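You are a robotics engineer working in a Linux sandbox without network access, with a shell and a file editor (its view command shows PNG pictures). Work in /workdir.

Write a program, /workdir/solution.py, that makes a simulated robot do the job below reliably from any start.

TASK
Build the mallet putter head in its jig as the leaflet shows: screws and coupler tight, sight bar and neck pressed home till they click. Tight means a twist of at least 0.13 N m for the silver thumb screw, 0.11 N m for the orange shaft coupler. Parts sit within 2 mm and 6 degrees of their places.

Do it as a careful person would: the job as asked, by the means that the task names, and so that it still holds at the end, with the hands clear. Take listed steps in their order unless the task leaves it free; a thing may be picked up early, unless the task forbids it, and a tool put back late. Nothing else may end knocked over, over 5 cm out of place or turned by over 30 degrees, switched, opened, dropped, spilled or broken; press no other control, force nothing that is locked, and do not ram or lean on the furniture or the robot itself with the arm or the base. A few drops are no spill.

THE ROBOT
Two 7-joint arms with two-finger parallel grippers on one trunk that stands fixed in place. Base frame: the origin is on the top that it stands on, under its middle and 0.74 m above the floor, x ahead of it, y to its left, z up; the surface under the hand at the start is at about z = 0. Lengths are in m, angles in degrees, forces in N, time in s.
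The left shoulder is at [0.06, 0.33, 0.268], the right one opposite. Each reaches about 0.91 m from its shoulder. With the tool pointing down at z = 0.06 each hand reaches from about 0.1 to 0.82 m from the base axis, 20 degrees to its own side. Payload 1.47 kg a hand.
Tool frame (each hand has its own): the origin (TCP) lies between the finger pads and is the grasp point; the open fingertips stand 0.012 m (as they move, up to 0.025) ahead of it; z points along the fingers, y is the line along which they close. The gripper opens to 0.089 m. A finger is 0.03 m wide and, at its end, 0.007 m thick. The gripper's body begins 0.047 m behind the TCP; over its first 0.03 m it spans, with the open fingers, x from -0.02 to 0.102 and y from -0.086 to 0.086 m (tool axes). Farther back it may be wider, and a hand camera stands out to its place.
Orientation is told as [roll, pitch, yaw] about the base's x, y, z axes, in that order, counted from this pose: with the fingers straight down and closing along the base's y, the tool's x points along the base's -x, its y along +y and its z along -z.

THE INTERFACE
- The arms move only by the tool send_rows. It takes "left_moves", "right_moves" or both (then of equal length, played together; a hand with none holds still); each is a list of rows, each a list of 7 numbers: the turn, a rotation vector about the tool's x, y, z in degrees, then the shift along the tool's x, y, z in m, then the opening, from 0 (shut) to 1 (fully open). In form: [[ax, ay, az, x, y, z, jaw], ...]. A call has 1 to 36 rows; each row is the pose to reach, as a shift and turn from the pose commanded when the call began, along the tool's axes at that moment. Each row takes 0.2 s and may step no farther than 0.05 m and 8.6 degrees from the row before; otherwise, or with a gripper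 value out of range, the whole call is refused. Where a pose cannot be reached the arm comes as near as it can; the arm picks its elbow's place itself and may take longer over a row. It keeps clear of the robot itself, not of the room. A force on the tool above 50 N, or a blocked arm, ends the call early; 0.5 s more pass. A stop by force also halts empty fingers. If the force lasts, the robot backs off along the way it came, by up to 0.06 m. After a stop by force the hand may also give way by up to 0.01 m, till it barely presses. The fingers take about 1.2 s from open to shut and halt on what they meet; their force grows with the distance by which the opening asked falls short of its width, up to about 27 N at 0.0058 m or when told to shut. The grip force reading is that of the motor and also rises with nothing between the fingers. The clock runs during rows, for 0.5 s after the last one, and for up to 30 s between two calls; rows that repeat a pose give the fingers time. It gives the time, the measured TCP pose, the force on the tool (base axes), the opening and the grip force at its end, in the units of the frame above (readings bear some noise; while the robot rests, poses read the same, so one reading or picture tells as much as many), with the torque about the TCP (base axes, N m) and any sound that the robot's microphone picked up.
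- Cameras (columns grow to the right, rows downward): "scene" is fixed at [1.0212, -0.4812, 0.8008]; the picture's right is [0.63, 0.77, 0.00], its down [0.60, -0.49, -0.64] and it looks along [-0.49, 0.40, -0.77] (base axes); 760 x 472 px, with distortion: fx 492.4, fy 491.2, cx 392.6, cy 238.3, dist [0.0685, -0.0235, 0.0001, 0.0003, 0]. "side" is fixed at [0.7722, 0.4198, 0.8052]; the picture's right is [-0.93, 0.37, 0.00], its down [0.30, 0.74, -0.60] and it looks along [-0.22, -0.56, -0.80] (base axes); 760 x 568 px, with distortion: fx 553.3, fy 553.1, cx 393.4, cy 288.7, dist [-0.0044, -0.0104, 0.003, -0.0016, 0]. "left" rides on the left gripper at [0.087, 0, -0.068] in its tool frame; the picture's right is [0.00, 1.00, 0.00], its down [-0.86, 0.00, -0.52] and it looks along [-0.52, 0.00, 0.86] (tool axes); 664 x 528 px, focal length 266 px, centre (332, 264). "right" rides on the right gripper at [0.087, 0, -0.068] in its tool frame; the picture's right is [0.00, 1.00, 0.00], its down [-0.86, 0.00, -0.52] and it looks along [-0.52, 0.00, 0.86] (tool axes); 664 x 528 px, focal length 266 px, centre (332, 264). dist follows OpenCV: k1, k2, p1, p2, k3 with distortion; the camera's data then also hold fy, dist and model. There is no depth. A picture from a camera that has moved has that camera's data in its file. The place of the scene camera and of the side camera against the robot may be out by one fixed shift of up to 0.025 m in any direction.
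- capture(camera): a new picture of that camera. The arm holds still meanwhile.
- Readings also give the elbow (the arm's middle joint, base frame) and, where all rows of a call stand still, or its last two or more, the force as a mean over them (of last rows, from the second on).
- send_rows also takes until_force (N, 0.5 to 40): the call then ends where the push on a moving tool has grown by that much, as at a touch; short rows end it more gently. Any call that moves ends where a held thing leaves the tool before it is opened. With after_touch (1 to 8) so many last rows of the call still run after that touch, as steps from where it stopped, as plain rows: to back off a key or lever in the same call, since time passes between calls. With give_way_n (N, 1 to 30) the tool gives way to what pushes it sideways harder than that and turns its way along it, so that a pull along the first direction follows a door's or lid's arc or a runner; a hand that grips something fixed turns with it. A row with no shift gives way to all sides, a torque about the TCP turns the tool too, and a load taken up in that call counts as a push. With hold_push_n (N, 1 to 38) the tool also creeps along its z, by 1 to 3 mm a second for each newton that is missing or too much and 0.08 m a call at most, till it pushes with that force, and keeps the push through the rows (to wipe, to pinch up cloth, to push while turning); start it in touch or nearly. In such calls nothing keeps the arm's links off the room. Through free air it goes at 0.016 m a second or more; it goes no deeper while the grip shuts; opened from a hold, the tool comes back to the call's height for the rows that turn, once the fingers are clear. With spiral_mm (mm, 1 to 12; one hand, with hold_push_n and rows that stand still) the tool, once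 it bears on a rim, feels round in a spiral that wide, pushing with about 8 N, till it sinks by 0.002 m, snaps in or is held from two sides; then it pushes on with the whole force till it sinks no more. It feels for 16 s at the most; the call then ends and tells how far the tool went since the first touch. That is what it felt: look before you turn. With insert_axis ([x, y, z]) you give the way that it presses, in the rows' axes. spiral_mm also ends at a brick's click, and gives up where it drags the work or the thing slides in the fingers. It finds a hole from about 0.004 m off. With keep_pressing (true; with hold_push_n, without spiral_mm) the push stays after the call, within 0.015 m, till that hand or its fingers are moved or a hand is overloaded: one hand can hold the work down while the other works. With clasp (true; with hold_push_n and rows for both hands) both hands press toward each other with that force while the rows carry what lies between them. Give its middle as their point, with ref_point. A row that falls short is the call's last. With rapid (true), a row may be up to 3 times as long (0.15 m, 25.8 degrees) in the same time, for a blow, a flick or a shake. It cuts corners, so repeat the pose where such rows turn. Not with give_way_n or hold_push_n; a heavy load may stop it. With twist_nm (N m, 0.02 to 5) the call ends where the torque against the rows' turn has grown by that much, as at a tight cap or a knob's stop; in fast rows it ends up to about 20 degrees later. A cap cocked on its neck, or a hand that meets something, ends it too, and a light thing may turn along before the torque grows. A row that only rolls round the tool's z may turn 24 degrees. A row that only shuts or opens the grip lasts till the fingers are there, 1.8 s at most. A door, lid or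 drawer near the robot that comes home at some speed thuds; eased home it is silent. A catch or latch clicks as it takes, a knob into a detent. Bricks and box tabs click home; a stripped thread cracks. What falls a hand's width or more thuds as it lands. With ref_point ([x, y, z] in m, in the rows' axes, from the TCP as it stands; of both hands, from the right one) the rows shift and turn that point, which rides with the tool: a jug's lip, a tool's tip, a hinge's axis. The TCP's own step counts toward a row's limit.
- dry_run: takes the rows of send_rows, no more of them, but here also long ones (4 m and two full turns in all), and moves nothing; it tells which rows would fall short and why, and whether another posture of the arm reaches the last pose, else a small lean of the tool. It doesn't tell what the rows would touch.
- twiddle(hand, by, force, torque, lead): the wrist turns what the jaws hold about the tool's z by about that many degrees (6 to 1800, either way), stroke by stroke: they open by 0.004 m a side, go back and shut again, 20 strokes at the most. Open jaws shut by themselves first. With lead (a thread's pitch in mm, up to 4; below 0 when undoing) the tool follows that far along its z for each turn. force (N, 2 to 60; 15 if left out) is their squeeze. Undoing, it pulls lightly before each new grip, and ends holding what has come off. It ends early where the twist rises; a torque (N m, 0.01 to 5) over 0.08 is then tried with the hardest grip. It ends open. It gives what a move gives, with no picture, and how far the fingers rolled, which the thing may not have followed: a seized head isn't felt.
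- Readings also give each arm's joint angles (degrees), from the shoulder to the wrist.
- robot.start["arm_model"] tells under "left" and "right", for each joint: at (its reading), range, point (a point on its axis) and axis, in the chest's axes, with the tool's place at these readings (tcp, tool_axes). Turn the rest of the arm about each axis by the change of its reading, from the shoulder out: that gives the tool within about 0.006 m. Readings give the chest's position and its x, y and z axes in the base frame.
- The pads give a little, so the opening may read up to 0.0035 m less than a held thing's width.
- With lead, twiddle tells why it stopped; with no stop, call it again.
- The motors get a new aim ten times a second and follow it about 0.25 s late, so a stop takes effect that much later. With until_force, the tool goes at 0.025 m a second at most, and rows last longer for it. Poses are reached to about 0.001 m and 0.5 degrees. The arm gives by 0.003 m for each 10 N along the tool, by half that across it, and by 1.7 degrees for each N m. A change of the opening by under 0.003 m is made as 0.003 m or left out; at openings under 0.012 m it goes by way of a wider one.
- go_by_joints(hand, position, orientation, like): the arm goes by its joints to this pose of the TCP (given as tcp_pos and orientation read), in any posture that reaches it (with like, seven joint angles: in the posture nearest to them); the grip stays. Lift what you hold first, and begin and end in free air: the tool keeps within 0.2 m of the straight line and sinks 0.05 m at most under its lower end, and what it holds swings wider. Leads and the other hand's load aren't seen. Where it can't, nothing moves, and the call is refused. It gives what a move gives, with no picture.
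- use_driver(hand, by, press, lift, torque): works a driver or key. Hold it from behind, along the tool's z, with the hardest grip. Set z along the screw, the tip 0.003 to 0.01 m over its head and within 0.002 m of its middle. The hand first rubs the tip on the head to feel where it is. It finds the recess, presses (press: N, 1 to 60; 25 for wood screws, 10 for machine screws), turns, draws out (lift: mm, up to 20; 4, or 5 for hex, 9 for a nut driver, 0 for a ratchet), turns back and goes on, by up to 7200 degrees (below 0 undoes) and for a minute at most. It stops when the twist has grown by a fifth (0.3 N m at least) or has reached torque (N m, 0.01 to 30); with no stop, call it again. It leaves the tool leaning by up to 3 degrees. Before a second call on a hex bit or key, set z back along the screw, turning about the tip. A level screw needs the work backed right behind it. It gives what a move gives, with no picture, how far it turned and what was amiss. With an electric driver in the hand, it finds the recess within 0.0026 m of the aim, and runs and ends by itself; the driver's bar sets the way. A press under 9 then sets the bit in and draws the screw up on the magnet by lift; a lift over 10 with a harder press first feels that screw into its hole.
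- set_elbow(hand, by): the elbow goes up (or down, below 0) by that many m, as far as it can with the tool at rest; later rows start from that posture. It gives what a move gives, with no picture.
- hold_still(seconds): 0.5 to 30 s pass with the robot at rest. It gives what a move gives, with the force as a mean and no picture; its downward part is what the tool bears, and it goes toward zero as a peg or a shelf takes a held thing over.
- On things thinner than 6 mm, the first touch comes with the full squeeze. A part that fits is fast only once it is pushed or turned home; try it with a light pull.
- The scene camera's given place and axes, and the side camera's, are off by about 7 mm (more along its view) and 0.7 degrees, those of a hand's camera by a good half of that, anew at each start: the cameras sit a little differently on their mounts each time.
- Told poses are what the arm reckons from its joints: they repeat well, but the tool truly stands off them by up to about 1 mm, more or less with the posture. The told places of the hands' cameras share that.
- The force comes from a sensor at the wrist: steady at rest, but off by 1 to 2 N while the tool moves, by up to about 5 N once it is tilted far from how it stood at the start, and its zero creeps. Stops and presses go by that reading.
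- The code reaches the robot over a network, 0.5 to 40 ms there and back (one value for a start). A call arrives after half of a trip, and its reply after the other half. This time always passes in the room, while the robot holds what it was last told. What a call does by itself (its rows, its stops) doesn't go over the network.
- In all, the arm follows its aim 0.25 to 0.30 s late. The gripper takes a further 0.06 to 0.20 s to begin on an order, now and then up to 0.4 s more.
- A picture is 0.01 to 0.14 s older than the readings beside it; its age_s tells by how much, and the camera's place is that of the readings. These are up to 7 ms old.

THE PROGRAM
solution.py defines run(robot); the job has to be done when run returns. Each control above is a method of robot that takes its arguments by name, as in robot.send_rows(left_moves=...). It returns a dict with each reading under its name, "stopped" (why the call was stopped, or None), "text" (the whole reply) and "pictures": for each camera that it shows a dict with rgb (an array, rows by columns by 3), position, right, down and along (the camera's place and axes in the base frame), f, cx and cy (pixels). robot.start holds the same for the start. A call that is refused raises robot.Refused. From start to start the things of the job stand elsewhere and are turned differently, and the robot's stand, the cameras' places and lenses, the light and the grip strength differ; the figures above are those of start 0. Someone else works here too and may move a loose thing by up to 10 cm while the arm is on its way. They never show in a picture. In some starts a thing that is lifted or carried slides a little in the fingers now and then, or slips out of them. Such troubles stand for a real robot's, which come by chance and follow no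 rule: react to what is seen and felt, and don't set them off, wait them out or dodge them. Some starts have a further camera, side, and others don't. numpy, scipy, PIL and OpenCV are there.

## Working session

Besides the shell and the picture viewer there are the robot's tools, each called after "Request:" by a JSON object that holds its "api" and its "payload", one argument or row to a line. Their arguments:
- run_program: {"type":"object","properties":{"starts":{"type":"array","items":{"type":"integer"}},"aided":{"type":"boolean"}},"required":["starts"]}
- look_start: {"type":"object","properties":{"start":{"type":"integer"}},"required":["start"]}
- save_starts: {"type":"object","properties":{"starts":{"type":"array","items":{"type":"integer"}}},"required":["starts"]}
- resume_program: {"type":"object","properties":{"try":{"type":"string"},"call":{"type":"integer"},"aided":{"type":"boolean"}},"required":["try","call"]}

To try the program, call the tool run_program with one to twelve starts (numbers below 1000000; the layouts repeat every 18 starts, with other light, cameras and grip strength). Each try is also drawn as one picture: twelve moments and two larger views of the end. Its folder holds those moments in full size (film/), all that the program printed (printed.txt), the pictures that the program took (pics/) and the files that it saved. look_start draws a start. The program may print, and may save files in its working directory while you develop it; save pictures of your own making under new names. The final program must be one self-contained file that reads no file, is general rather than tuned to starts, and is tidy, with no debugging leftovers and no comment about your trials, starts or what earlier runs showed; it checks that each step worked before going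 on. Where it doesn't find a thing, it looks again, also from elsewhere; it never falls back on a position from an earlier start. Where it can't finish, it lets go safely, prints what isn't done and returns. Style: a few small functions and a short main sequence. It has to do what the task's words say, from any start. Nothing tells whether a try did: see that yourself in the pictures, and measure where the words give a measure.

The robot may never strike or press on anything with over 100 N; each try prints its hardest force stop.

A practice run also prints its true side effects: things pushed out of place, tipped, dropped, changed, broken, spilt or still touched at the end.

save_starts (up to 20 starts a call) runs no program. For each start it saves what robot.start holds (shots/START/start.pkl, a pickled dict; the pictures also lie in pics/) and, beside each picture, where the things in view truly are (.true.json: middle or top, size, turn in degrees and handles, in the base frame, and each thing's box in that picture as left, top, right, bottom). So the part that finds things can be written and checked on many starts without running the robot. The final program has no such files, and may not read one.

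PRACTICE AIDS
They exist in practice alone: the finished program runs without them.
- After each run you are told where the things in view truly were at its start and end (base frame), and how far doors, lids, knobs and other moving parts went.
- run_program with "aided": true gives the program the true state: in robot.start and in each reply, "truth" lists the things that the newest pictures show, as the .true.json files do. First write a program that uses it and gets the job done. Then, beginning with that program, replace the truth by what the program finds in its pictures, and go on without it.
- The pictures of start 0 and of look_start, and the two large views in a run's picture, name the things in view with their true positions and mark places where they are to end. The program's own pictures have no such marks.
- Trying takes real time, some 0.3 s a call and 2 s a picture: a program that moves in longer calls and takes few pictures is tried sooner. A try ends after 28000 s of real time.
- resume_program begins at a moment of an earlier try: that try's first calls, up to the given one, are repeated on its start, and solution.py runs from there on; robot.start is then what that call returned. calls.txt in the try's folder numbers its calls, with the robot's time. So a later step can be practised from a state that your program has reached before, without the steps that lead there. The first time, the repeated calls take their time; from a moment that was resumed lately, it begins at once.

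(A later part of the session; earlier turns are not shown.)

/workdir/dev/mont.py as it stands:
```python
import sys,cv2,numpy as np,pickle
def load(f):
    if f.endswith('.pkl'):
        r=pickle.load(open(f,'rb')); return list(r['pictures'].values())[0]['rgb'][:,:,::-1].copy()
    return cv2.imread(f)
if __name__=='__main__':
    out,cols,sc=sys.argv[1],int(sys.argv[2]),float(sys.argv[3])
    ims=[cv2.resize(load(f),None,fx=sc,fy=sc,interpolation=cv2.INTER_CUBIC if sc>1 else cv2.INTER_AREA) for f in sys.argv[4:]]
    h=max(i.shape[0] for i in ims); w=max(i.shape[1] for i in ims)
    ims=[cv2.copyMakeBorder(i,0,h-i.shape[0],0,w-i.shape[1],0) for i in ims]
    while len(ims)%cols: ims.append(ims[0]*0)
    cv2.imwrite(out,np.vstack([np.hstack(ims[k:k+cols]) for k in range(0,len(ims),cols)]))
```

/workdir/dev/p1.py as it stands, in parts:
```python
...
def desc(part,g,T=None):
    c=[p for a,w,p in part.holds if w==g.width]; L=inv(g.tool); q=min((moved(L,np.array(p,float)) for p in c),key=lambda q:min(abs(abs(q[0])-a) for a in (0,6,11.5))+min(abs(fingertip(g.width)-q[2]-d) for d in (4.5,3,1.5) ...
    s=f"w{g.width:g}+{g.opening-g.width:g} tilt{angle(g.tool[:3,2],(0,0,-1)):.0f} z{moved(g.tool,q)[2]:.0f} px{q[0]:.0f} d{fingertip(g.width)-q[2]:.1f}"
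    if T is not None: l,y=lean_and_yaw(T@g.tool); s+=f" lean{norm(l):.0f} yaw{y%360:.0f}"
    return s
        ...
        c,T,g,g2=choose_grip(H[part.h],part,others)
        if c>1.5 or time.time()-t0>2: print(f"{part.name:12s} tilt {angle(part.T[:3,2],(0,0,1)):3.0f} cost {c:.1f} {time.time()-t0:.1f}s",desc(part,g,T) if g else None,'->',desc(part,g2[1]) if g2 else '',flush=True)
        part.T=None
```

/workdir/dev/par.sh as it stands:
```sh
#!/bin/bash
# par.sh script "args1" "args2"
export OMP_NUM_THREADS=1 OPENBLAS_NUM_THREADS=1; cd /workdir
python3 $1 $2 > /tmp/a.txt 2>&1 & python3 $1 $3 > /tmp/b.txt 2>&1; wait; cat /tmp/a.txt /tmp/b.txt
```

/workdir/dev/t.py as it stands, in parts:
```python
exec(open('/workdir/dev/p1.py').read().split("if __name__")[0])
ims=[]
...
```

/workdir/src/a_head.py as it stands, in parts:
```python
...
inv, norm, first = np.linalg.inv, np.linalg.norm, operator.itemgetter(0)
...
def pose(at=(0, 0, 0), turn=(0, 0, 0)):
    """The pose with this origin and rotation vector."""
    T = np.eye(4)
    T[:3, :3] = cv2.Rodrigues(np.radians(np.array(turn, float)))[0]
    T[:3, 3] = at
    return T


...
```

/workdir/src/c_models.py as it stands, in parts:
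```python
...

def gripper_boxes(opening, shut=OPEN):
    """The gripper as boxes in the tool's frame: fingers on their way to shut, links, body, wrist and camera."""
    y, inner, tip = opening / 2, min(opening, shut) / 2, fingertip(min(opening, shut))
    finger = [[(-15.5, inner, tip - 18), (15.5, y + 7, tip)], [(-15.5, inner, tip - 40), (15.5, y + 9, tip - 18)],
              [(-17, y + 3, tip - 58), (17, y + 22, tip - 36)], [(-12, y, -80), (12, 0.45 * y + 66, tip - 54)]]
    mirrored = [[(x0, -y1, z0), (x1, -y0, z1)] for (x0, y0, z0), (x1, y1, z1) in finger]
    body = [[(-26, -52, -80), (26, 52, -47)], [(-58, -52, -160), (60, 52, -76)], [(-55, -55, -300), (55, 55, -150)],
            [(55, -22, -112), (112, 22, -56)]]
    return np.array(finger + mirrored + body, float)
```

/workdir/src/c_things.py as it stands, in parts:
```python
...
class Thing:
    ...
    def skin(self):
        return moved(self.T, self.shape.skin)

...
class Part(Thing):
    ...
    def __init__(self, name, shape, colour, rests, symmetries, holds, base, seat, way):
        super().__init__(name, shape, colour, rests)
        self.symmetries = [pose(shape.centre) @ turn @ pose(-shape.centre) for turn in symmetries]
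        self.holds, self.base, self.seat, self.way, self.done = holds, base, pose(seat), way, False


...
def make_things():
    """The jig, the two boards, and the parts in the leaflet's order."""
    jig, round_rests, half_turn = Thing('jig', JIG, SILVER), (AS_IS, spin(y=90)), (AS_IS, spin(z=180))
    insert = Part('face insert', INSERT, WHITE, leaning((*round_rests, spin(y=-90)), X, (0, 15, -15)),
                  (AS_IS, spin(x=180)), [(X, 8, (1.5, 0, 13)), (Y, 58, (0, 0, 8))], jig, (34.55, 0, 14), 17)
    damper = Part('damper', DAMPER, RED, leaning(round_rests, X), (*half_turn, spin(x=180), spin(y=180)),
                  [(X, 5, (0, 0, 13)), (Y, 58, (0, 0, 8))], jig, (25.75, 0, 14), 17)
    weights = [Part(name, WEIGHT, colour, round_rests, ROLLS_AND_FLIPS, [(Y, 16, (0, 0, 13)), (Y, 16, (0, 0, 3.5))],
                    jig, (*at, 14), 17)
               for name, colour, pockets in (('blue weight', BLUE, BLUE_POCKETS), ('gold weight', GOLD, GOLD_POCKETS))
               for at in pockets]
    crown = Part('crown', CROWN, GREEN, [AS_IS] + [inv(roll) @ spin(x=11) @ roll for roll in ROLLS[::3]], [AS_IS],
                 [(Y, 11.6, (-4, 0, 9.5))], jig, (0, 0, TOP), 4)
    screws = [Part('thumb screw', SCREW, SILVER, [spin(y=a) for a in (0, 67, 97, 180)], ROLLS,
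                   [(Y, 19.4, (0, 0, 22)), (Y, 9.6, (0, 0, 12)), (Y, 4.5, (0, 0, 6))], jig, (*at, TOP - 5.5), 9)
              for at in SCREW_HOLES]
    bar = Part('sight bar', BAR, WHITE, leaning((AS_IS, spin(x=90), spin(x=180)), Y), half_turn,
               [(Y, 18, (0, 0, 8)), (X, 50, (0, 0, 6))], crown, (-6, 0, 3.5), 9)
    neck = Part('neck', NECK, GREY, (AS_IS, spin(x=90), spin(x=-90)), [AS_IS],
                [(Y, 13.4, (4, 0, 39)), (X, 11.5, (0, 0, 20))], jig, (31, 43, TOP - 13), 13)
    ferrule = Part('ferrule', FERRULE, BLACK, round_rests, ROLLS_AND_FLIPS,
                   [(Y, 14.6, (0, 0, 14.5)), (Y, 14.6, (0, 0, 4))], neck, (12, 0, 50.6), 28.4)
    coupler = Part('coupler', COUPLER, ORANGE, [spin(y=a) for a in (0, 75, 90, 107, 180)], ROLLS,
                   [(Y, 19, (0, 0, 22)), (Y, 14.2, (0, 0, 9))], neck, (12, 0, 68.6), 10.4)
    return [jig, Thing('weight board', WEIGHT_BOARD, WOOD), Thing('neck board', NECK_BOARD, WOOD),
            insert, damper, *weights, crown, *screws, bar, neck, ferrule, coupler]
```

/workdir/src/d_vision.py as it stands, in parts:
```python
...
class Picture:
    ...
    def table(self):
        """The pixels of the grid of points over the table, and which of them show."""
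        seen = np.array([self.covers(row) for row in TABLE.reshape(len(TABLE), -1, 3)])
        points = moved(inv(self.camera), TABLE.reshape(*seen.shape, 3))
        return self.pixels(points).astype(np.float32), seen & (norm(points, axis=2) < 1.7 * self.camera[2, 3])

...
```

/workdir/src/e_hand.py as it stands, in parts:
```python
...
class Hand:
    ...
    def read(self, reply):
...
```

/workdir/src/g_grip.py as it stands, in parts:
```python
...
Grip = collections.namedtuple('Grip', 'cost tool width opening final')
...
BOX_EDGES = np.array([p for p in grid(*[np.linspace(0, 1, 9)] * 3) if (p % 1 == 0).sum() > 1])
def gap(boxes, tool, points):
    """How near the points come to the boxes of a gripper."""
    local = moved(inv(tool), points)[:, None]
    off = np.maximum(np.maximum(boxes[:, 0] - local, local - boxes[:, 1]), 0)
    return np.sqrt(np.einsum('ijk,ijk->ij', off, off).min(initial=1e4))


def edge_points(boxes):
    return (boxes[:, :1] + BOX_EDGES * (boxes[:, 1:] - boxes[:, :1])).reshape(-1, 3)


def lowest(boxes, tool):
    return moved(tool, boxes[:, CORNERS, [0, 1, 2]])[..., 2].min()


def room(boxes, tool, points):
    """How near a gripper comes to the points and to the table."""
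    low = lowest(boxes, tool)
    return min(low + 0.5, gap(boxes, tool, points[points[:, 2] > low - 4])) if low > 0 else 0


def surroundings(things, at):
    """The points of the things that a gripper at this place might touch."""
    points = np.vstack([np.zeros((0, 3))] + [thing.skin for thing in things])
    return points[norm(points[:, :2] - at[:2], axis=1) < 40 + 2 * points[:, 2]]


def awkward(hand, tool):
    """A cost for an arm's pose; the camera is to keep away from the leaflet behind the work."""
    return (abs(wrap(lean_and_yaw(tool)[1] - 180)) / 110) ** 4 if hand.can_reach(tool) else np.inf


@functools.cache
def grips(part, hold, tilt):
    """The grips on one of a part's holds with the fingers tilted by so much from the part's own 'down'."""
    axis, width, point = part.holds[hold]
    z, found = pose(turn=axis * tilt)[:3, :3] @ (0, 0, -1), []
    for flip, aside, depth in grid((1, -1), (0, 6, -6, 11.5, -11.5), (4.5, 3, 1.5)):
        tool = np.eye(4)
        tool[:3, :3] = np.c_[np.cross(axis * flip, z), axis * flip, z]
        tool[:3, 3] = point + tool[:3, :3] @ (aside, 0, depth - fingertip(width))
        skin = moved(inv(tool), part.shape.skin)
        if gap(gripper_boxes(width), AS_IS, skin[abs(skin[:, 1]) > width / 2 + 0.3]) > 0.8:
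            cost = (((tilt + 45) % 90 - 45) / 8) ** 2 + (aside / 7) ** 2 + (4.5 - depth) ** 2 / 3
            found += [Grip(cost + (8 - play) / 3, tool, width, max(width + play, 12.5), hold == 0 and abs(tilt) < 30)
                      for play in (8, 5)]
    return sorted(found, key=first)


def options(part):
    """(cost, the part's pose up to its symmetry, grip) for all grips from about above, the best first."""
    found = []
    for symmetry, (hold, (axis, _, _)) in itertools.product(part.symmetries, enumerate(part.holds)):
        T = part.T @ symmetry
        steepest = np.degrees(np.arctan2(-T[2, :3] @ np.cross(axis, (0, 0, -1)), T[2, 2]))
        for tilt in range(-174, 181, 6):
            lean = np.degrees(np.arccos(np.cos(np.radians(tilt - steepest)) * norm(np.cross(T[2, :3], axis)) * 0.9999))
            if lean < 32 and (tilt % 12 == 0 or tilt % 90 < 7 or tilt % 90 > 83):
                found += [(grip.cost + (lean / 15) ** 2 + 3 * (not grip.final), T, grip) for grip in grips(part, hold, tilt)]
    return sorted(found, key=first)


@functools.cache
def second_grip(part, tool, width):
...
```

Request:
{"api": "run_program", "payload": {
  "starts": [0]
}}

```text
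start 0: the program ran to its end; ended at 57 s after 29 calls; force stops 0; side effects: none; picture: runs/007_start0/film.png
truly, at the start (base frame, m): gold putter weight middle [0.637, -0.423, 0.017], turned -144.0 degrees; gold putter weight middle [0.597, -0.428, 0.017], turned -12.0 degrees; blue putter weight middle [0.572, -0.28, 0.017], turned 167.0 degrees; blue putter weight middle [0.535, -0.424, 0.017], turned -112.0 degrees; white face insert middle [0.617, -0.274, 0.017], turned 91.0 degrees; red damper strip middle [0.499, -0.451, 0.017], turned -82.0 degrees; green crown plate middle [0.492, -0.19, 0.02], turned 31.0 degrees; black ferrule middle [0.486, 0.22, 0.018], turned -176.0 degrees; silver thumb screw middle [0.624, 0.211, 0.019], turned 130.0 degrees; silver thumb screw middle [0.532, 0.067, 0.019], turned 38.0 degrees; white sight bar middle [0.576, 0.14, 0.015], turned -86.0 degrees; gray putter neck middle [0.517, 0.165, 0.05], turned 90.0 degrees; orange shaft coupler middle [0.671, 0.238, 0.009], turned 160.0 degrees; putter leaflet middle [0.245, -0.021, 0.133], turned 103.0 degrees; putter weight board middle [0.561, -0.32, 0.008], turned 91.0 degrees; putter neck board middle [0.55, 0.165, 0.012], turned 90.0 degrees
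truly, at the end (base frame, m): gold putter weight middle [0.637, -0.423, 0.017], turned -144.0 degrees; gold putter weight middle [0.597, -0.428, 0.017], turned -12.0 degrees; blue putter weight middle [0.572, -0.28, 0.017], turned 167.0 degrees; blue putter weight middle [0.535, -0.424, 0.017], turned -112.0 degrees; white face insert middle [0.617, -0.274, 0.017], turned 91.0 degrees; red damper strip middle [0.499, -0.451, 0.017], turned -82.0 degrees; green crown plate middle [0.492, -0.19, 0.02], turned 31.0 degrees; black ferrule middle [0.486, 0.22, 0.018], turned -176.0 degrees; silver thumb screw middle [0.624, 0.211, 0.019], turned 130.0 degrees; silver thumb screw middle [0.532, 0.067, 0.019], turned 38.0 degrees; white sight bar middle [0.576, 0.14, 0.015], turned -86.0 degrees; gray putter neck middle [0.517, 0.165, 0.05], turned 90.0 degrees; orange shaft coupler middle [0.671, 0.238, 0.009], turned 160.0 degrees; putter weight board middle [0.561, -0.32, 0.008], turned 91.0 degrees; putter neck board middle [0.55, 0.165, 0.012], turned 90.0 degrees; mallet head middle [0.527, -0.06, 0.023], turned 90.0 degrees
es: [14.2, 10.5, 8.5, 122.5, 60.8, 46.1, 68.4]
left_elbow: [0.1591, 0.2971, 0.547]
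right_tcp_pos: [0.5, -0.3302, 0.2998]
right_orientation: [-0.3, -0.1, 90.0]
right_contact_force: [-0.2, 0.1, -0.2]
right_torque: [-0.02, -0.03, 0.0]
right_grip_width: 0.0887
right_grasp_force: 0.0
right_joint angles: [-1.2, -7.8, 1.1, 113.7, 0.2, 73.9, 89.8]
right_elbow: [0.072, -0.3291, 0.5649]
left joints allow a turn about the tool's z of: [240.0, -100.0]
chest position: [-0.0, -0.0, 0.268]
chest axes: [[1.0, -0.0001, 0.0], [0.0001, 1.0, 0.0], [0.0, 0.0, 1.0]]
pre r err [0.7 0.1 0.3] [-0.1 -0.   0.4] F [ 0.2 -0.3 -1.2] J [  9.    4.2   8.3 122.2  55.9  53.8  72.7] t 14.3 None
d-15 r err [-0.4  0.  -0. ] [ 0.   0.3 -0. ] F [ 0.3 -0.4 -1.3] J [ 11.1   7.6  10.1 122.   58.   48.9  71.6] t 16.5 None
d-6 r err [ 0.3  0.1 -0.1] [-0.  -0.4  0.1] F [ 0.2 -0.4 -1.1] J [ 11.3   8.7  10.6 121.9  59.6  48.   70.2] t 17.6 None
d-3 r err [-0.4 -0.5  0.2] [ 0.   0.3 -0. ] F [ 0.2 -0.5 -1.2] J [ 11.8   9.1  10.7 121.6  58.9  47.3  71. ] t 18.6 None
d-1.5 r err [ 0.1  0.2 -0. ] [ 0.3 -0.1 -0.2] F [ 0.2 -0.3 -1.2] J [ 11.7   9.1  10.8 122.   59.7  47.   70. ] t 19.5 None
d0 r err [ 0.2 -0.2 -0.2] [-0.2 -0.   0.3] F [ 0.3 -0.5 -1.2] J [ 11.7   9.6  10.8 121.5  59.3  47.5  70.7] t 20.5 None
d1.5 r err [ 0.2 -0.1 -0.2] [ 0.3 -0.1 -0.2] F [ 0.5 -1.3 -0.6] J [ 11.9   9.4  11.  121.9  59.9  46.7  69.9] t 21.4 None
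back r err [0.1 0.4 0.7] [-0.4  0.3 -0.1] F [ 0.2 -0.3 -1.3] J [  8.5   3.3   7.9 121.9  54.7  55.3  73.1] t 22.6 None
away r err [ 0.6 -0.1 -0.1] [-0.1 -0.3 -0. ] F [0.  0.1 0. ] J [  4.2  -5.    5.6 118.8   0.9  66.2  99.5] t 24.6 None
turn l err [-0.1 -1.   0.6] [-0.3  0.2  0.1] F [-0.4  0.3 -0.1] J [ 12.7   0.7   9.4 112.6   0.2  67.  -68. ] t 31.1 None
giver180 l err [ 0.   0.1 -0.4] [0.1 0.  0.2] F [ 0.2  1.6 -1.7] J [   2.7   21.3    6.5  124.5   96.1   83.1 -146.5] t 34.3 None
pre180 r err [ 0.3  0.3 -0. ] [-0.1  0.3 -0.3] F [-0.6 -0.6 -2.4] J [ -1.2  20.4   0.3 125.7  89.4  90.2 -56.4] t 39.6 None
in180 r err [-0.9 -0.1  0.5] [ 0.2 -0.2  0.2] F [-0.5 -0.5 -2.4] J [  4.   21.4   5.  124.3  96.   84.  -56. ] t 43.1 None
out180 r err [ 0.1  0.  -0.1] [-0.1 -0.   0.1] F [-0.5 -0.3 -2.5] J [ -1.7  20.6   0.8 125.4  89.   90.2 -55.9] t 44.3 None
away r err [-0.2 -0.8 -0.5] [ 0.2  0.3 -0.1] F [ 0.   0.1 -0.2] J [  3.8  -5.1   6.4 118.9   0.3  66.  100. ] t 49.6 None
away l err [ 0.   0.2 -0.7] [0.1 0.1 0.1] F [ 0.  -0.1  0.2] J [  2.   -5.    8.  118.6   0.7  66.4  99.6] t 57.2 None
```

```bash
cd /workdir; head -12 runs/007_start0/printed.txt; ls runs/007_start0 runs/007_start0/pics; cat runs/007_start0/calls.txt | head -40; python3 dev/mont.py v/a.png 3 0.7 $(ls runs/007_start0/pics/*.png | tail -6)
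```

```text
giver l err [ 0.7 -1.7  0.6] [0.1 0.4 0.1] F [-0.3  0.8 -0.8] J [ 14.2  10.5   8.5 122.5  60.8  46.1  68.4] t 12.2 None
t: 12.2
left_tcp_pos: [0.5083, 0.0225, 0.1752]
left_orientation: [0.0, -44.6, -90.1]
left_contact_force: [-0.3, 0.8, -0.8]
left_torque: [-0.14, -0.01, 0.08]
left_grip_width: 0.016
left_grasp_force: 0.0
left_joint angles: [14.2, 10.5, 8.5, 122.5, 60.8, 46.1, 68.4]
left_elbow: [0.1591, 0.2971, 0.547]
right_tcp_pos: [0.5, -0.3302, 0.2998]
right_orientation: [-0.3, -0.1, 90.0]
runs/007_start0:
calls.txt
film
film.png
pics
printed.txt
solution.py

runs/007_start0/pics:
000_left.json
000_left.png
000_right.json
000_right.png
000_scene.json
000_scene.png
000_side.json
000_side.png
009_right.json
009_right.png
010_left.json
010_left.png
018_right.json
018_right.png
019_left.json
019_left.png
020_scene.json
020_scene.png
029_right.json
029_right.png
030_left.json
030_left.png
031_scene.json
031_scene.png
1 1.2 s send_rows
2 6.6 s go_by_joints
3 7.7 s send_rows
4 9.8 s go_by_joints
5 12.2 s send_rows
6 14.3 s send_rows
7 14.3 s capture
8 14.3 s capture
9 16.5 s send_rows
10 17.6 s send_rows
11 18.6 s send_rows
12 19.5 s send_rows
13 20.5 s send_rows
14 21.4 s send_rows
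15 21.4 s capture
16 21.4 s capture
17 21.4 s capture
18 22.6 s send_rows
19 24.6 s send_rows
20 31.1 s send_rows
21 34.3 s send_rows
22 39.6 s send_rows
23 43.1 s send_rows
24 43.1 s capture
25 43.1 s capture
26 43.1 s capture
27 44.3 s send_rows
28 49.6 s send_rows
29 57.2 s send_rows
```

View /workdir/v/a.png

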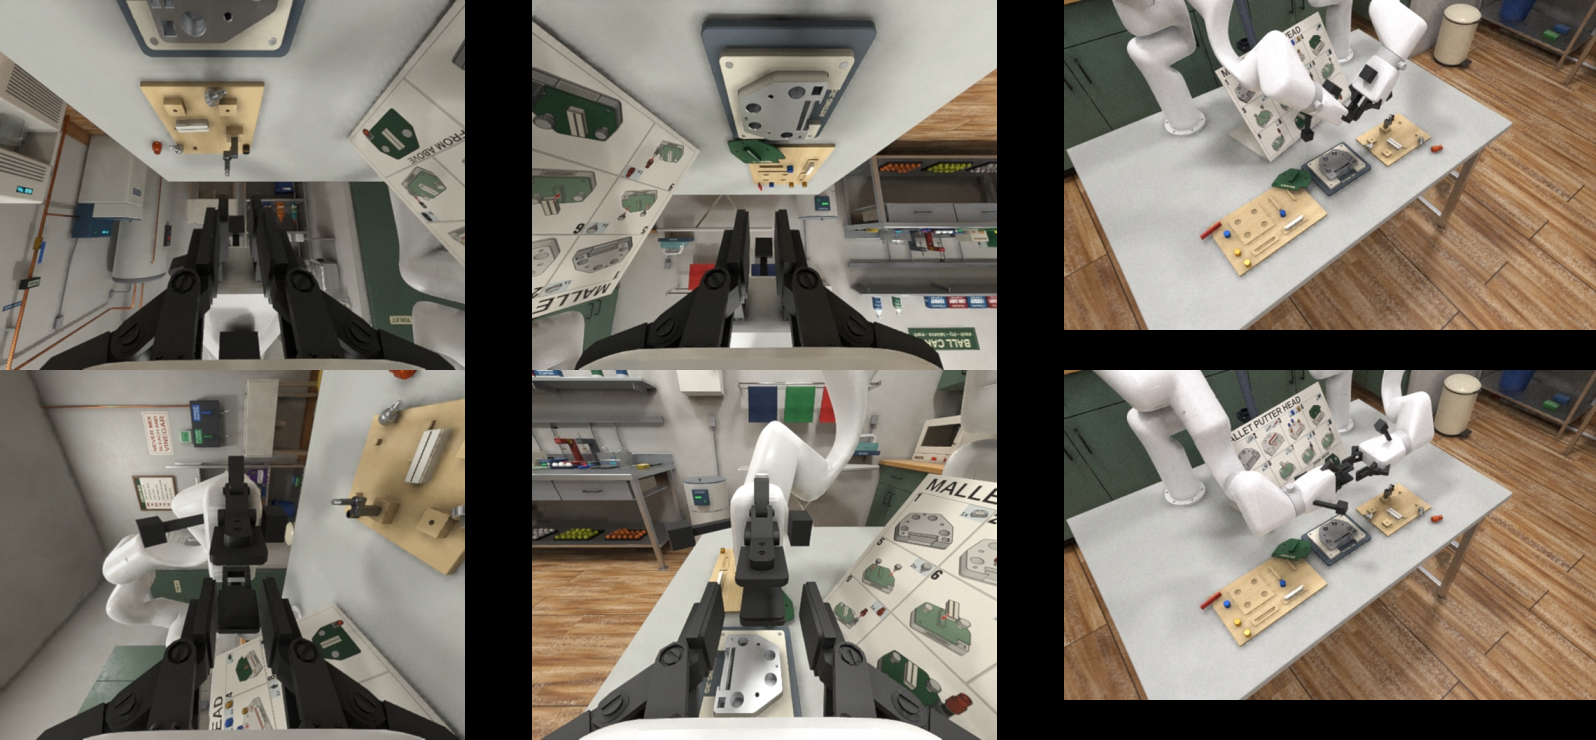

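```bash
cd /workdir
python3 - <<'E'
s=open('src/g_grip.py').read()
s=s.replace("(0, 6, -6, 11.5, -11.5)","(0, 5, -5, 9, -9, 11, -11, 12.5, -12.5)")
a=s.index("def room("); b=s.index("def surroundings")
s=s[:a]+'''def room(boxes, tool, points, floor=0.0):
    """How near a gripper comes to the points and to the table."""
    low = lowest(boxes, tool)
    return min(low - floor + 0.5, gap(boxes, tool, points[points[:, 2] > low - 4])) if low > floor else 0


'''+s[b:]
a=s.index("@functools.cache\ndef second_grip")
s=s[:a]+'''@functools.cache
def second_grip(part, tool, width):
    """The cost of passing a part on, and the other hand's (symmetry, final grip), if there is one."""
    best, tool, giver = (12, None), np.reshape(tool, (4, 4)), gripper_boxes(width + 8, width)
    takers = [grip for grip in grips(part, 0, 0) if grip.cost < 3.1 and grip.opening > grip.width + 7]
    taker = gripper_boxes(takers[0].opening, takers[0].width)
    giver_edges, taker_edges = edge_points(giver), edge_points(taker)
    for grip, symmetry in itertools.product(takers, [s for s in part.symmetries if abs(s[0, 0]) > 0.99]):
        between = inv(tool) @ symmetry @ grip.tool
        cost = grip.cost + 1 + between[2, 0] + 30 * max(between[2, 2], 0)
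        if cost < best[0] and gap(giver, inv(between), taker_edges[:len(BOX_EDGES)]) > 0.9:
            space = min(gap(giver, inv(between), taker_edges), gap(taker, between, giver_edges))
            if space > 0.9:
                best = min(best, (cost + 2 * max(2 - space, 0), (symmetry, grip)), key=first)
    return best


def choose_grip(hand, part, things):
    """The best (cost, part's pose, grip, other hand's grip if it has to be turned over) for a part where it lies."""
    points, floor = surroundings(things, part.centre), min(part.skin[:, 2].min() - 0.25, 0)
    best = np.inf, None, None, None
    for cost, T, grip in options(part):
        if cost > best[0]:
            break
        space = room(gripper_boxes(grip.opening, grip.width), T @ grip.tool, points, floor)
        cost += 2 * max(3 - space, 0) ** 2 + awkward(hand, T @ grip.tool) if space > 0.9 else np.inf
        if cost < best[0]:
            passing, second = (0, None) if grip.final else second_grip(part, tuple(grip.tool.flat), grip.width)
            best = min(best, (cost + passing, T, grip, second), key=first)
    return best
'''
open('src/g_grip.py','w').write(s)
s=open('src/c_things.py').read()
s=s.replace('''ROLLS_AND_FLIPS, [(Y, 16, (0, 0, 13)), (Y, 16, (0, 0, 3.5))],
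                    jig, (*at, 14), 17)''','''ROLLS_AND_FLIPS, [(Y, 16, (0, 0, 13))], jig, (*at, 14), 17)''')
s=s.replace("[(Y, 14.6, (0, 0, 14.5)), (Y, 14.6, (0, 0, 4))]","[(Y, 14.6, (0, 0, 14))]")
open('src/c_things.py','w').write(s)
s=open('src/c_models.py').read()
s=s.replace("def gripper_boxes","@functools.cache\ndef gripper_boxes")
open('src/c_models.py','w').write(s)
s=open('dev/p1.py').read()
s=s.replace("(0,6,11.5)","(0,5,9,11,12.5)").replace("px{q[0]:.0f}","px{q[0]:.1f}")
open('dev/p1.py','w').write(s)
E
timeout 400 dev/par.sh dev/p1.py "3 4 5 7 9 10" "12 14 11 16 17" || cat /tmp/a.txt /tmp/b.txt; pkill -f dev/p1.py
```

```text
== 3
thumb screw  tilt  97 cost 8.5 1.8s w9.6+8 tilt90 z12 px12.5 d4.5 lean7 yaw133 -> w19.4+8 tilt0 z22 px0.0 d4.5
thumb screw  tilt  95 cost 6.6 1.0s w9.6+8 tilt90 z12 px-12.5 d4.5 lean5 yaw102 -> w19.4+8 tilt0 z22 px0.0 d4.5
sight bar    tilt 179 cost 5.1 0.1s w50+8 tilt180 z6 px0.0 d3.0 lean1 yaw98 -> w18+8 tilt0 z8 px0.0 d4.5
coupler      tilt  92 cost 9.4 1.3s w14.2+5 tilt90 z9 px11.0 d4.5 lean2 yaw206 -> w19+8 tilt0 z22 px0.0 d4.5
== 4
blue weight  tilt   2 cost 1.8 0.5s w16+8 tilt0 z13 px-9.0 d4.5 lean2 yaw172 -> 
thumb screw  tilt  64 cost 17.9 1.3s w19.4+8 tilt84 z22 px-5.0 d4.5 lean20 yaw158 -> 
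thumb screw  tilt  67 cost 23.5 2.1s w19.4+8 tilt84 z22 px11.0 d1.5 lean22 yaw124 -> 
sight bar    tilt   2 cost 1.9 0.2s w18+8 tilt0 z8 px0.0 d3.0 lean2 yaw170 -> 
coupler      tilt  90 cost 20.5 2.4s w19+5 tilt90 z22 px5.0 d3.0 lean16 yaw197 -> 
== 5
blue weight  tilt  91 cost 6.7 1.1s w16+8 tilt90 z13 px-12.5 d4.5 lean1 yaw87 -> w16+8 tilt0 z13 px0.0 d4.5
thumb screw  tilt  97 cost 8.4 0.6s w9.6+8 tilt90 z12 px12.5 d4.5 lean7 yaw173 -> w19.4+8 tilt0 z22 px0.0 d4.5
thumb screw  tilt  97 cost 15.7 4.1s w19.4+8 tilt90 z22 px-5.0 d4.5 lean7 yaw158 -> 
ferrule      tilt  91 cost 7.2 1.3s w14.6+8 tilt90 z14 px-11.0 d4.5 lean2 yaw262 -> w14.6+8 tilt0 z14 px0.0 d3.0
coupler      tilt  90 cost 15.2 2.6s w19+8 tilt90 z22 px0.0 d4.5 lean1 yaw254 -> 
== 7
gold weight  tilt   3 cost 1.7 0.2s w16+8 tilt0 z13 px9.0 d4.5 lean3 yaw176 -> 
thumb screw  tilt  96 cost 6.9 0.7s w9.6+8 tilt90 z12 px-12.5 d4.5 lean6 yaw86 -> w19.4+8 tilt0 z22 px0.0 d4.5
thumb screw  tilt  98 cost 6.6 0.4s w9.6+8 tilt90 z12 px-12.5 d4.5 lean8 yaw249 -> w19.4+8 tilt0 z22 px0.0 d4.5
ferrule      tilt  91 cost 8.2 0.8s w14.6+8 tilt90 z14 px12.5 d4.5 lean1 yaw172 -> w14.6+8 tilt0 z14 px0.0 d4.5
coupler      tilt 107 cost 15.4 1.8s w14.2+8 tilt84 z9 px-11.0 d1.5 lean23 yaw246 -> w19+8 tilt0 z22 px0.0 d4.5
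== 9
thumb screw  tilt 178 cost 4.8 1.3s w9.6+8 tilt180 z12 px0.0 d4.5 lean2 yaw180 -> w19.4+8 tilt0 z22 px0.0 d3.0
thumb screw  tilt  99 cost 14.7 2.0s w9.6+8 tilt90 z12 px12.5 d1.5 lean9 yaw178 -> w19.4+8 tilt0 z22 px0.0 d4.5
coupler      tilt 104 cost 7.1 0.2s w14.2+8 tilt96 z9 px-11.0 d3.0 lean8 yaw122 -> w19+8 tilt0 z22 px0.0 d4.5
== 10
damper       tilt   5 cost 5.8 0.2s w58+8 tilt180 z8 px-9.0 d4.5 lean5 yaw182 -> w5+8 tilt0 z13 px0.0 d4.5
thumb screw  tilt  96 cost 15.2 5.0s w9.6+8 tilt90 z12 px12.5 d1.5 lean30 yaw218 -> w19.4+8 tilt0 z22 px0.0 d4.5
thumb screw  tilt  98 cost 11.3 2.8s w9.6+8 tilt90 z12 px-12.5 d1.5 lean17 yaw285 -> w19.4+8 tilt0 z22 px0.0 d4.5
sight bar    tilt 180 cost 4.8 0.1s w50+8 tilt180 z6 px-0.0 d3.0 lean0 yaw173 -> w18+8 tilt0 z8 px0.0 d4.5
coupler      tilt  91 cost 10.2 0.4s w14.2+8 tilt90 z9 px-11.0 d1.5 lean15 yaw278 -> w19+8 tilt0 z22 px0.0 d4.5
== 12
damper       tilt  89 cost 13.5 0.1s w58+8 tilt90 z8 px-5.0 d1.5 lean1 yaw94 -> w5+8 tilt0 z13 px0.0 d4.5
blue weight  tilt  92 cost 8.2 1.2s w16+8 tilt90 z13 px12.5 d4.5 lean2 yaw180 -> w16+8 tilt0 z13 px0.0 d4.5
gold weight  tilt  90 cost 6.2 0.7s w16+8 tilt90 z13 px-12.5 d4.5 lean1 yaw179 -> w16+8 tilt0 z13 px0.0 d4.5
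thumb screw  tilt  97 cost 14.3 4.3s w9.6+5 tilt90 z12 px-12.5 d1.5 lean30 yaw141 -> w19.4+8 tilt0 z22 px0.0 d4.5
thumb screw  tilt  95 cost 7.4 1.6s w9.6+5 tilt90 z12 px-12.5 d4.5 lean5 yaw237 -> w19.4+8 tilt0 z22 px0.0 d4.5
ferrule      tilt  91 cost 6.2 0.7s w14.6+8 tilt90 z14 px-12.5 d4.5 lean1 yaw182 -> w14.6+8 tilt0 z14 px0.0 d4.5
coupler      tilt  87 cost 17.6 1.6s w14.2+8 tilt84 z9 px11.0 d1.5 lean15 yaw191 -> w19+8 tilt0 z22 px0.0 d4.5
== 14
face insert  tilt  20 cost 1.7 0.0s w8+8 tilt6 z13 px-0.0 d4.5 lean15 yaw117 -> 
blue weight  tilt  94 cost 8.3 1.4s w16+8 tilt90 z13 px12.5 d4.5 lean4 yaw177 -> w16+8 tilt0 z13 px0.0 d4.5
thumb screw  tilt  62 cost 18.4 0.8s w19.4+8 tilt84 z22 px5.0 d4.5 lean22 yaw120 -> 
thumb screw  tilt  96 cost 11.9 3.2s w9.6+8 tilt90 z12 px-12.5 d3.0 lean30 yaw188 -> w19.4+8 tilt0 z22 px0.0 d4.5
coupler      tilt  90 cost 6.7 0.7s w14.2+8 tilt90 z9 px-11.0 d3.0 lean1 yaw124 -> w19+8 tilt0 z22 px0.0 d4.5
== 11
thumb screw  tilt  98 cost 9.3 3.0s w9.6+8 tilt90 z12 px-12.5 d3.0 lean18 yaw289 -> w19.4+8 tilt0 z22 px0.0 d4.5
thumb screw  tilt  97 cost 14.8 5.4s w9.6+8 tilt96 z12 px-12.5 d1.5 lean31 yaw239 -> w19.4+8 tilt0 z22 px0.0 d4.5
coupler      tilt  90 cost 5.5 0.1s w14.2+8 tilt90 z9 px-11.0 d4.5 lean1 yaw191 -> w19+8 tilt0 z22 px0.0 d4.5
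== 16
thumb screw  tilt  96 cost 6.3 0.4s w9.6+8 tilt90 z12 px-12.5 d4.5 lean6 yaw166 -> w19.4+8 tilt0 z22 px0.0 d4.5
thumb screw  tilt  95 cost 15.8 4.5s w19.4+8 tilt90 z22 px5.0 d4.5 lean5 yaw252 -> 
sight bar    tilt  85 cost 6.8 0.4s w50+8 tilt96 z6 px5.0 d3.0 lean11 yaw269 -> w18+8 tilt0 z8 px0.0 d4.5
coupler      tilt 107 cost 6.9 0.2s w14.2+8 tilt96 z9 px-11.0 d4.5 lean11 yaw124 -> w19+8 tilt0 z22 px0.0 d4.5
== 17
face insert  tilt  91 cost 6.5 0.1s w58+8 tilt90 z8 px-9.0 d3.0 lean2 yaw181 -> w8+8 tilt0 z13 px0.0 d4.5
damper       tilt   1 cost 2.7 0.0s w5+8 tilt6 z13 px0.0 d3.0 lean7 yaw265 -> 
blue weight  tilt  88 cost 6.7 0.7s w16+8 tilt90 z13 px-12.5 d4.5 lean2 yaw89 -> w16+8 tilt0 z13 px0.0 d4.5
blue weight  tilt   2 cost 1.9 0.4s w16+8 tilt6 z13 px-0.0 d3.0 lean4 yaw175 -> 
thumb screw  tilt  99 cost 14.2 4.6s w9.6+5 tilt90 z12 px-12.5 d1.5 lean30 yaw203 -> w19.4+8 tilt0 z22 px0.0 d4.5
thumb screw  tilt  96 cost 6.4 0.4s w9.6+8 tilt90 z12 px-12.5 d4.5 lean6 yaw195 -> w19.4+8 tilt0 z22 px0.0 d4.5
coupler      tilt  91 cost 15.1 1.7s w19+8 tilt90 z22 px0.0 d4.5 lean1 yaw116 -> 
```

```bash
cd /workdir; python3 - <<'E'
s=open('src/g_grip.py').read()
s=s.replace("(0, 5, -5, 9, -9, 11, -11, 12.5, -12.5)","(0, 5, -5, 9, -9, 11, -11, 12.5, -12.5, 14, -14)")
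old=s[s.index("            cost = (((tilt + 45)"):s.index("    return sorted(found, key=first)\n\n\ndef options")]
s=s.replace(old,'''            cost = (aside / 7) ** 2 + (4.5 - depth) ** 2 / 2 + slant
            found += [Grip(cost + (8 - play) / 3, tool, width, max(width + play, 12.5), final) for play in (8, 5)]
''')
s=s.replace('''    z, found = pose(turn=axis * tilt)[:3, :3] @ (0, 0, -1), []
''','''    z, final, found = pose(turn=axis * tilt)[:3, :3] @ (0, 0, -1), hold == 0 and abs(tilt) < 30, []
    slant = (tilt / 8) ** 2 if final else 3 + (((tilt + 45) % 90 - 45) / 18) ** 2
''')
s=s.replace("found += [(grip.cost + (lean / 15) ** 2 + 3 * (not grip.final), T, grip) for grip in grips(part, hold, tilt)]","found += [(grip.cost + (lean / 15) ** 2, T, grip) for grip in grips(part, hold, tilt)]")
s=s.replace("best, tool, giver = (12, None),","best, tool, giver = (np.inf, None),")
s=s.replace('''            best = min(best, (cost + passing, T, grip, second), key=first)''','''            aside = 7 + 10 * part.moves
            best = min(best, (cost + passing, T, grip, second), (cost + aside, T, grip, None), key=first)''')
open('src/g_grip.py','w').write(s)
s=open('src/c_things.py').read()
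s=s.replace("[(Y, 19.4, (0, 0, 22)), (Y, 9.6","[(Y, 19.4, (0, 0, 23.3)), (Y, 9.6")
s=s.replace("self.holds, self.base, self.seat, self.way, self.done = holds, base, pose(seat), way, False","self.holds, self.base, self.seat, self.way, self.moves = holds, base, pose(seat), way, 0")
open('src/c_things.py','w').write(s)
s=open('dev/p1.py').read()
s=s.replace("(0,5,9,11,12.5)","(0,5,9,11,12.5,14)").replace("if c>1.5 or","if c>3 or")
open('dev/p1.py','w').write(s)
E
timeout 400 dev/par.sh dev/p1.py "3 4 5 7 9 10" "12 14 11 16 17" | cut -c1-150 || cat /tmp/a.txt /tmp/b.txt; pkill -f dev/p1.py
```

```text
== 3
thumb screw  tilt  97 cost 7.7 1.8s w9.6+8 tilt90 z12 px11.0 d4.5 lean7 yaw133 -> w19.4+8 tilt0 z23 px0.0 d4.5
thumb screw  tilt  95 cost 5.8 0.9s w9.6+8 tilt90 z12 px-11.0 d4.5 lean5 yaw102 -> w19.4+8 tilt0 z23 px0.0 d4.5
sight bar    tilt 179 cost 5.4 0.2s w50+8 tilt180 z6 px0.0 d3.0 lean1 yaw98 -> w18+8 tilt0 z8 px0.0 d4.5
coupler      tilt  92 cost 9.2 1.7s w14.2+8 tilt90 z9 px14.0 d4.5 lean2 yaw206 -> w19+8 tilt0 z22 px0.0 d4.5
== 4
thumb screw  tilt  64 cost 11.3 1.5s w19.4+8 tilt72 z23 px-0.0 d4.5 lean8 yaw158 -> 
thumb screw  tilt  67 cost 17.7 3.2s w19.4+8 tilt84 z23 px14.0 d3.0 lean22 yaw124 -> 
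coupler      tilt  90 cost 15.9 3.0s w19+5 tilt90 z22 px5.0 d3.0 lean16 yaw197 -> 
== 5
blue weight  tilt  91 cost 6.7 1.1s w16+8 tilt90 z13 px-12.5 d4.5 lean1 yaw87 -> w16+8 tilt0 z13 px0.0 d4.5
thumb screw  tilt  97 cost 7.1 0.5s w4.5+8 tilt96 z6 px14.0 d4.5 lean1 yaw173 -> w19.4+8 tilt0 z23 px0.0 d4.5
thumb screw  tilt  97 cost 10.6 3.1s w19.4+8 tilt96 z23 px-5.0 d4.5 lean1 yaw158 -> 
ferrule      tilt  91 cost 7.2 1.1s w14.6+8 tilt90 z14 px-12.5 d4.5 lean2 yaw262 -> w14.6+8 tilt0 z14 px0.0 d4.5
coupler      tilt  90 cost 10.2 1.7s w19+8 tilt90 z22 px0.0 d4.5 lean1 yaw254 -> 
== 7
thumb screw  tilt  96 cost 6.2 0.5s w9.6+8 tilt90 z12 px-11.0 d4.5 lean6 yaw86 -> w19.4+8 tilt0 z23 px0.0 d4.5
thumb screw  tilt  98 cost 5.9 0.3s w9.6+8 tilt90 z12 px-11.0 d4.5 lean8 yaw249 -> w19.4+8 tilt0 z23 px0.0 d4.5
ferrule      tilt  91 cost 8.2 0.8s w14.6+8 tilt90 z14 px12.5 d4.5 lean1 yaw172 -> w14.6+8 tilt0 z14 px0.0 d4.5
coupler      tilt 107 cost 14.9 2.6s w19+8 tilt90 z22 px0.0 d3.0 lean17 yaw246 -> 
== 9
thumb screw  tilt 178 cost 4.0 0.7s w9.6+8 tilt180 z12 px0.0 d4.5 lean2 yaw180 -> w19.4+8 tilt0 z23 px0.0 d4.5
thumb screw  tilt  99 cost 10.7 1.9s w19.4+8 tilt96 z23 px-5.0 d4.5 lean3 yaw178 -> 
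coupler      tilt 104 cost 7.1 0.2s w14.2+8 tilt96 z9 px-11.0 d3.0 lean8 yaw122 -> w19+8 tilt0 z22 px0.0 d4.5
== 10
damper       tilt   5 cost 5.8 0.3s w58+8 tilt6 z8 px-9.0 d4.5 lean1 yaw182 -> w5+8 tilt0 z13 px0.0 d4.5
thumb screw  tilt  96 cost 10.1 3.5s w19.4+8 tilt96 z23 px0.0 d4.5 lean1 yaw217 -> 
thumb screw  tilt  98 cost 11.3 3.9s w4.5+8 tilt96 z6 px14.0 d3.0 lean15 yaw104 -> w19.4+8 tilt0 z23 px0.0 d4.5
sight bar    tilt 180 cost 5.1 0.1s w50+8 tilt180 z6 px-0.0 d3.0 lean0 yaw173 -> w18+8 tilt0 z8 px0.0 d4.5
coupler      tilt  91 cost 10.6 0.4s w14.2+8 tilt90 z9 px-11.0 d3.0 lean15 yaw278 -> w19+8 tilt0 z22 px0.0 d4.5
== 12
damper       tilt  89 cost 15.0 0.2s w58+8 tilt90 z8 px-5.0 d1.5 lean1 yaw94 -> w5+8 tilt0 z13 px0.0 d4.5
blue weight  tilt  92 cost 8.2 1.3s w16+8 tilt90 z13 px12.5 d4.5 lean2 yaw180 -> w16+8 tilt0 z13 px0.0 d4.5
gold weight  tilt  90 cost 6.2 0.6s w16+8 tilt90 z13 px-12.5 d4.5 lean1 yaw179 -> w16+8 tilt0 z13 px0.0 d4.5
thumb screw  tilt  97 cost 9.9 3.2s w4.5+8 tilt90 z6 px-14.0 d4.5 lean7 yaw139 -> w19.4+8 tilt0 z23 px0.0 d4.5
thumb screw  tilt  95 cost 6.7 1.3s w9.6+5 tilt90 z12 px-11.0 d4.5 lean5 yaw237 -> w19.4+8 tilt0 z23 px0.0 d4.5
ferrule      tilt  91 cost 6.2 0.7s w14.6+8 tilt90 z14 px-12.5 d4.5 lean1 yaw182 -> w14.6+8 tilt0 z14 px0.0 d4.5
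coupler      tilt  87 cost 16.8 2.1s w19+5 tilt84 z22 px5.0 d3.0 lean15 yaw191 -> 
== 14
blue weight  tilt  94 cost 8.3 1.6s w16+8 tilt90 z13 px12.5 d4.5 lean4 yaw177 -> w16+8 tilt0 z13 px0.0 d4.5
thumb screw  tilt  62 cost 11.6 1.3s w19.4+8 tilt72 z23 px0.0 d4.5 lean10 yaw120 -> 
thumb screw  tilt  96 cost 7.1 0.9s w4.5+8 tilt90 z6 px-14.0 d4.5 lean6 yaw186 -> w19.4+8 tilt0 z23 px0.0 d4.5
coupler      tilt  90 cost 7.0 0.8s w14.2+8 tilt90 z9 px-11.0 d3.0 lean1 yaw124 -> w19+8 tilt0 z22 px0.0 d4.5
== 11
thumb screw  tilt  98 cost 9.0 3.7s w9.6+8 tilt90 z12 px-11.0 d3.0 lean18 yaw289 -> w19.4+8 tilt0 z23 px0.0 d4.5
thumb screw  tilt  97 cost 10.3 4.1s w19.4+8 tilt90 z23 px0.0 d4.5 lean8 yaw236 -> 
coupler      tilt  90 cost 5.5 0.1s w14.2+8 tilt90 z9 px-11.0 d4.5 lean1 yaw191 -> w19+8 tilt0 z22 px0.0 d4.5
== 16
thumb screw  tilt  96 cost 5.6 0.3s w9.6+8 tilt90 z12 px-11.0 d4.5 lean6 yaw166 -> w19.4+8 tilt0 z23 px0.0 d4.5
thumb screw  tilt  95 cost 10.3 3.3s w19.4+8 tilt90 z23 px0.0 d4.5 lean5 yaw252 -> 
sight bar    tilt  85 cost 6.7 0.4s w50+8 tilt96 z6 px5.0 d3.0 lean11 yaw269 -> w18+8 tilt0 z8 px0.0 d4.5
coupler      tilt 107 cost 6.4 0.2s w14.2+8 tilt96 z9 px-11.0 d4.5 lean11 yaw124 -> w19+8 tilt0 z22 px0.0 d4.5
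== 17
face insert  tilt  91 cost 6.9 0.1s w58+8 tilt90 z8 px-9.0 d3.0 lean2 yaw181 -> w8+8 tilt0 z13 px0.0 d4.5
blue weight  tilt  88 cost 6.7 0.6s w16+8 tilt90 z13 px-12.5 d4.5 lean2 yaw89 -> w16+8 tilt0 z13 px0.0 d4.5
thumb screw  tilt  99 cost 9.8 3.5s w4.5+8 tilt108 z6 px-14.0 d3.0 lean9 yaw201 -> w19.4+8 tilt0 z23 px0.0 d4.5
thumb screw  tilt  96 cost 5.7 0.3s w9.6+8 tilt90 z12 px-11.0 d4.5 lean6 yaw195 -> w19.4+8 tilt0 z23 px0.0 d4.5
coupler      tilt  91 cost 10.1 1.2s w19+8 tilt90 z22 px0.0 d4.5 lean1 yaw116 -> 
```

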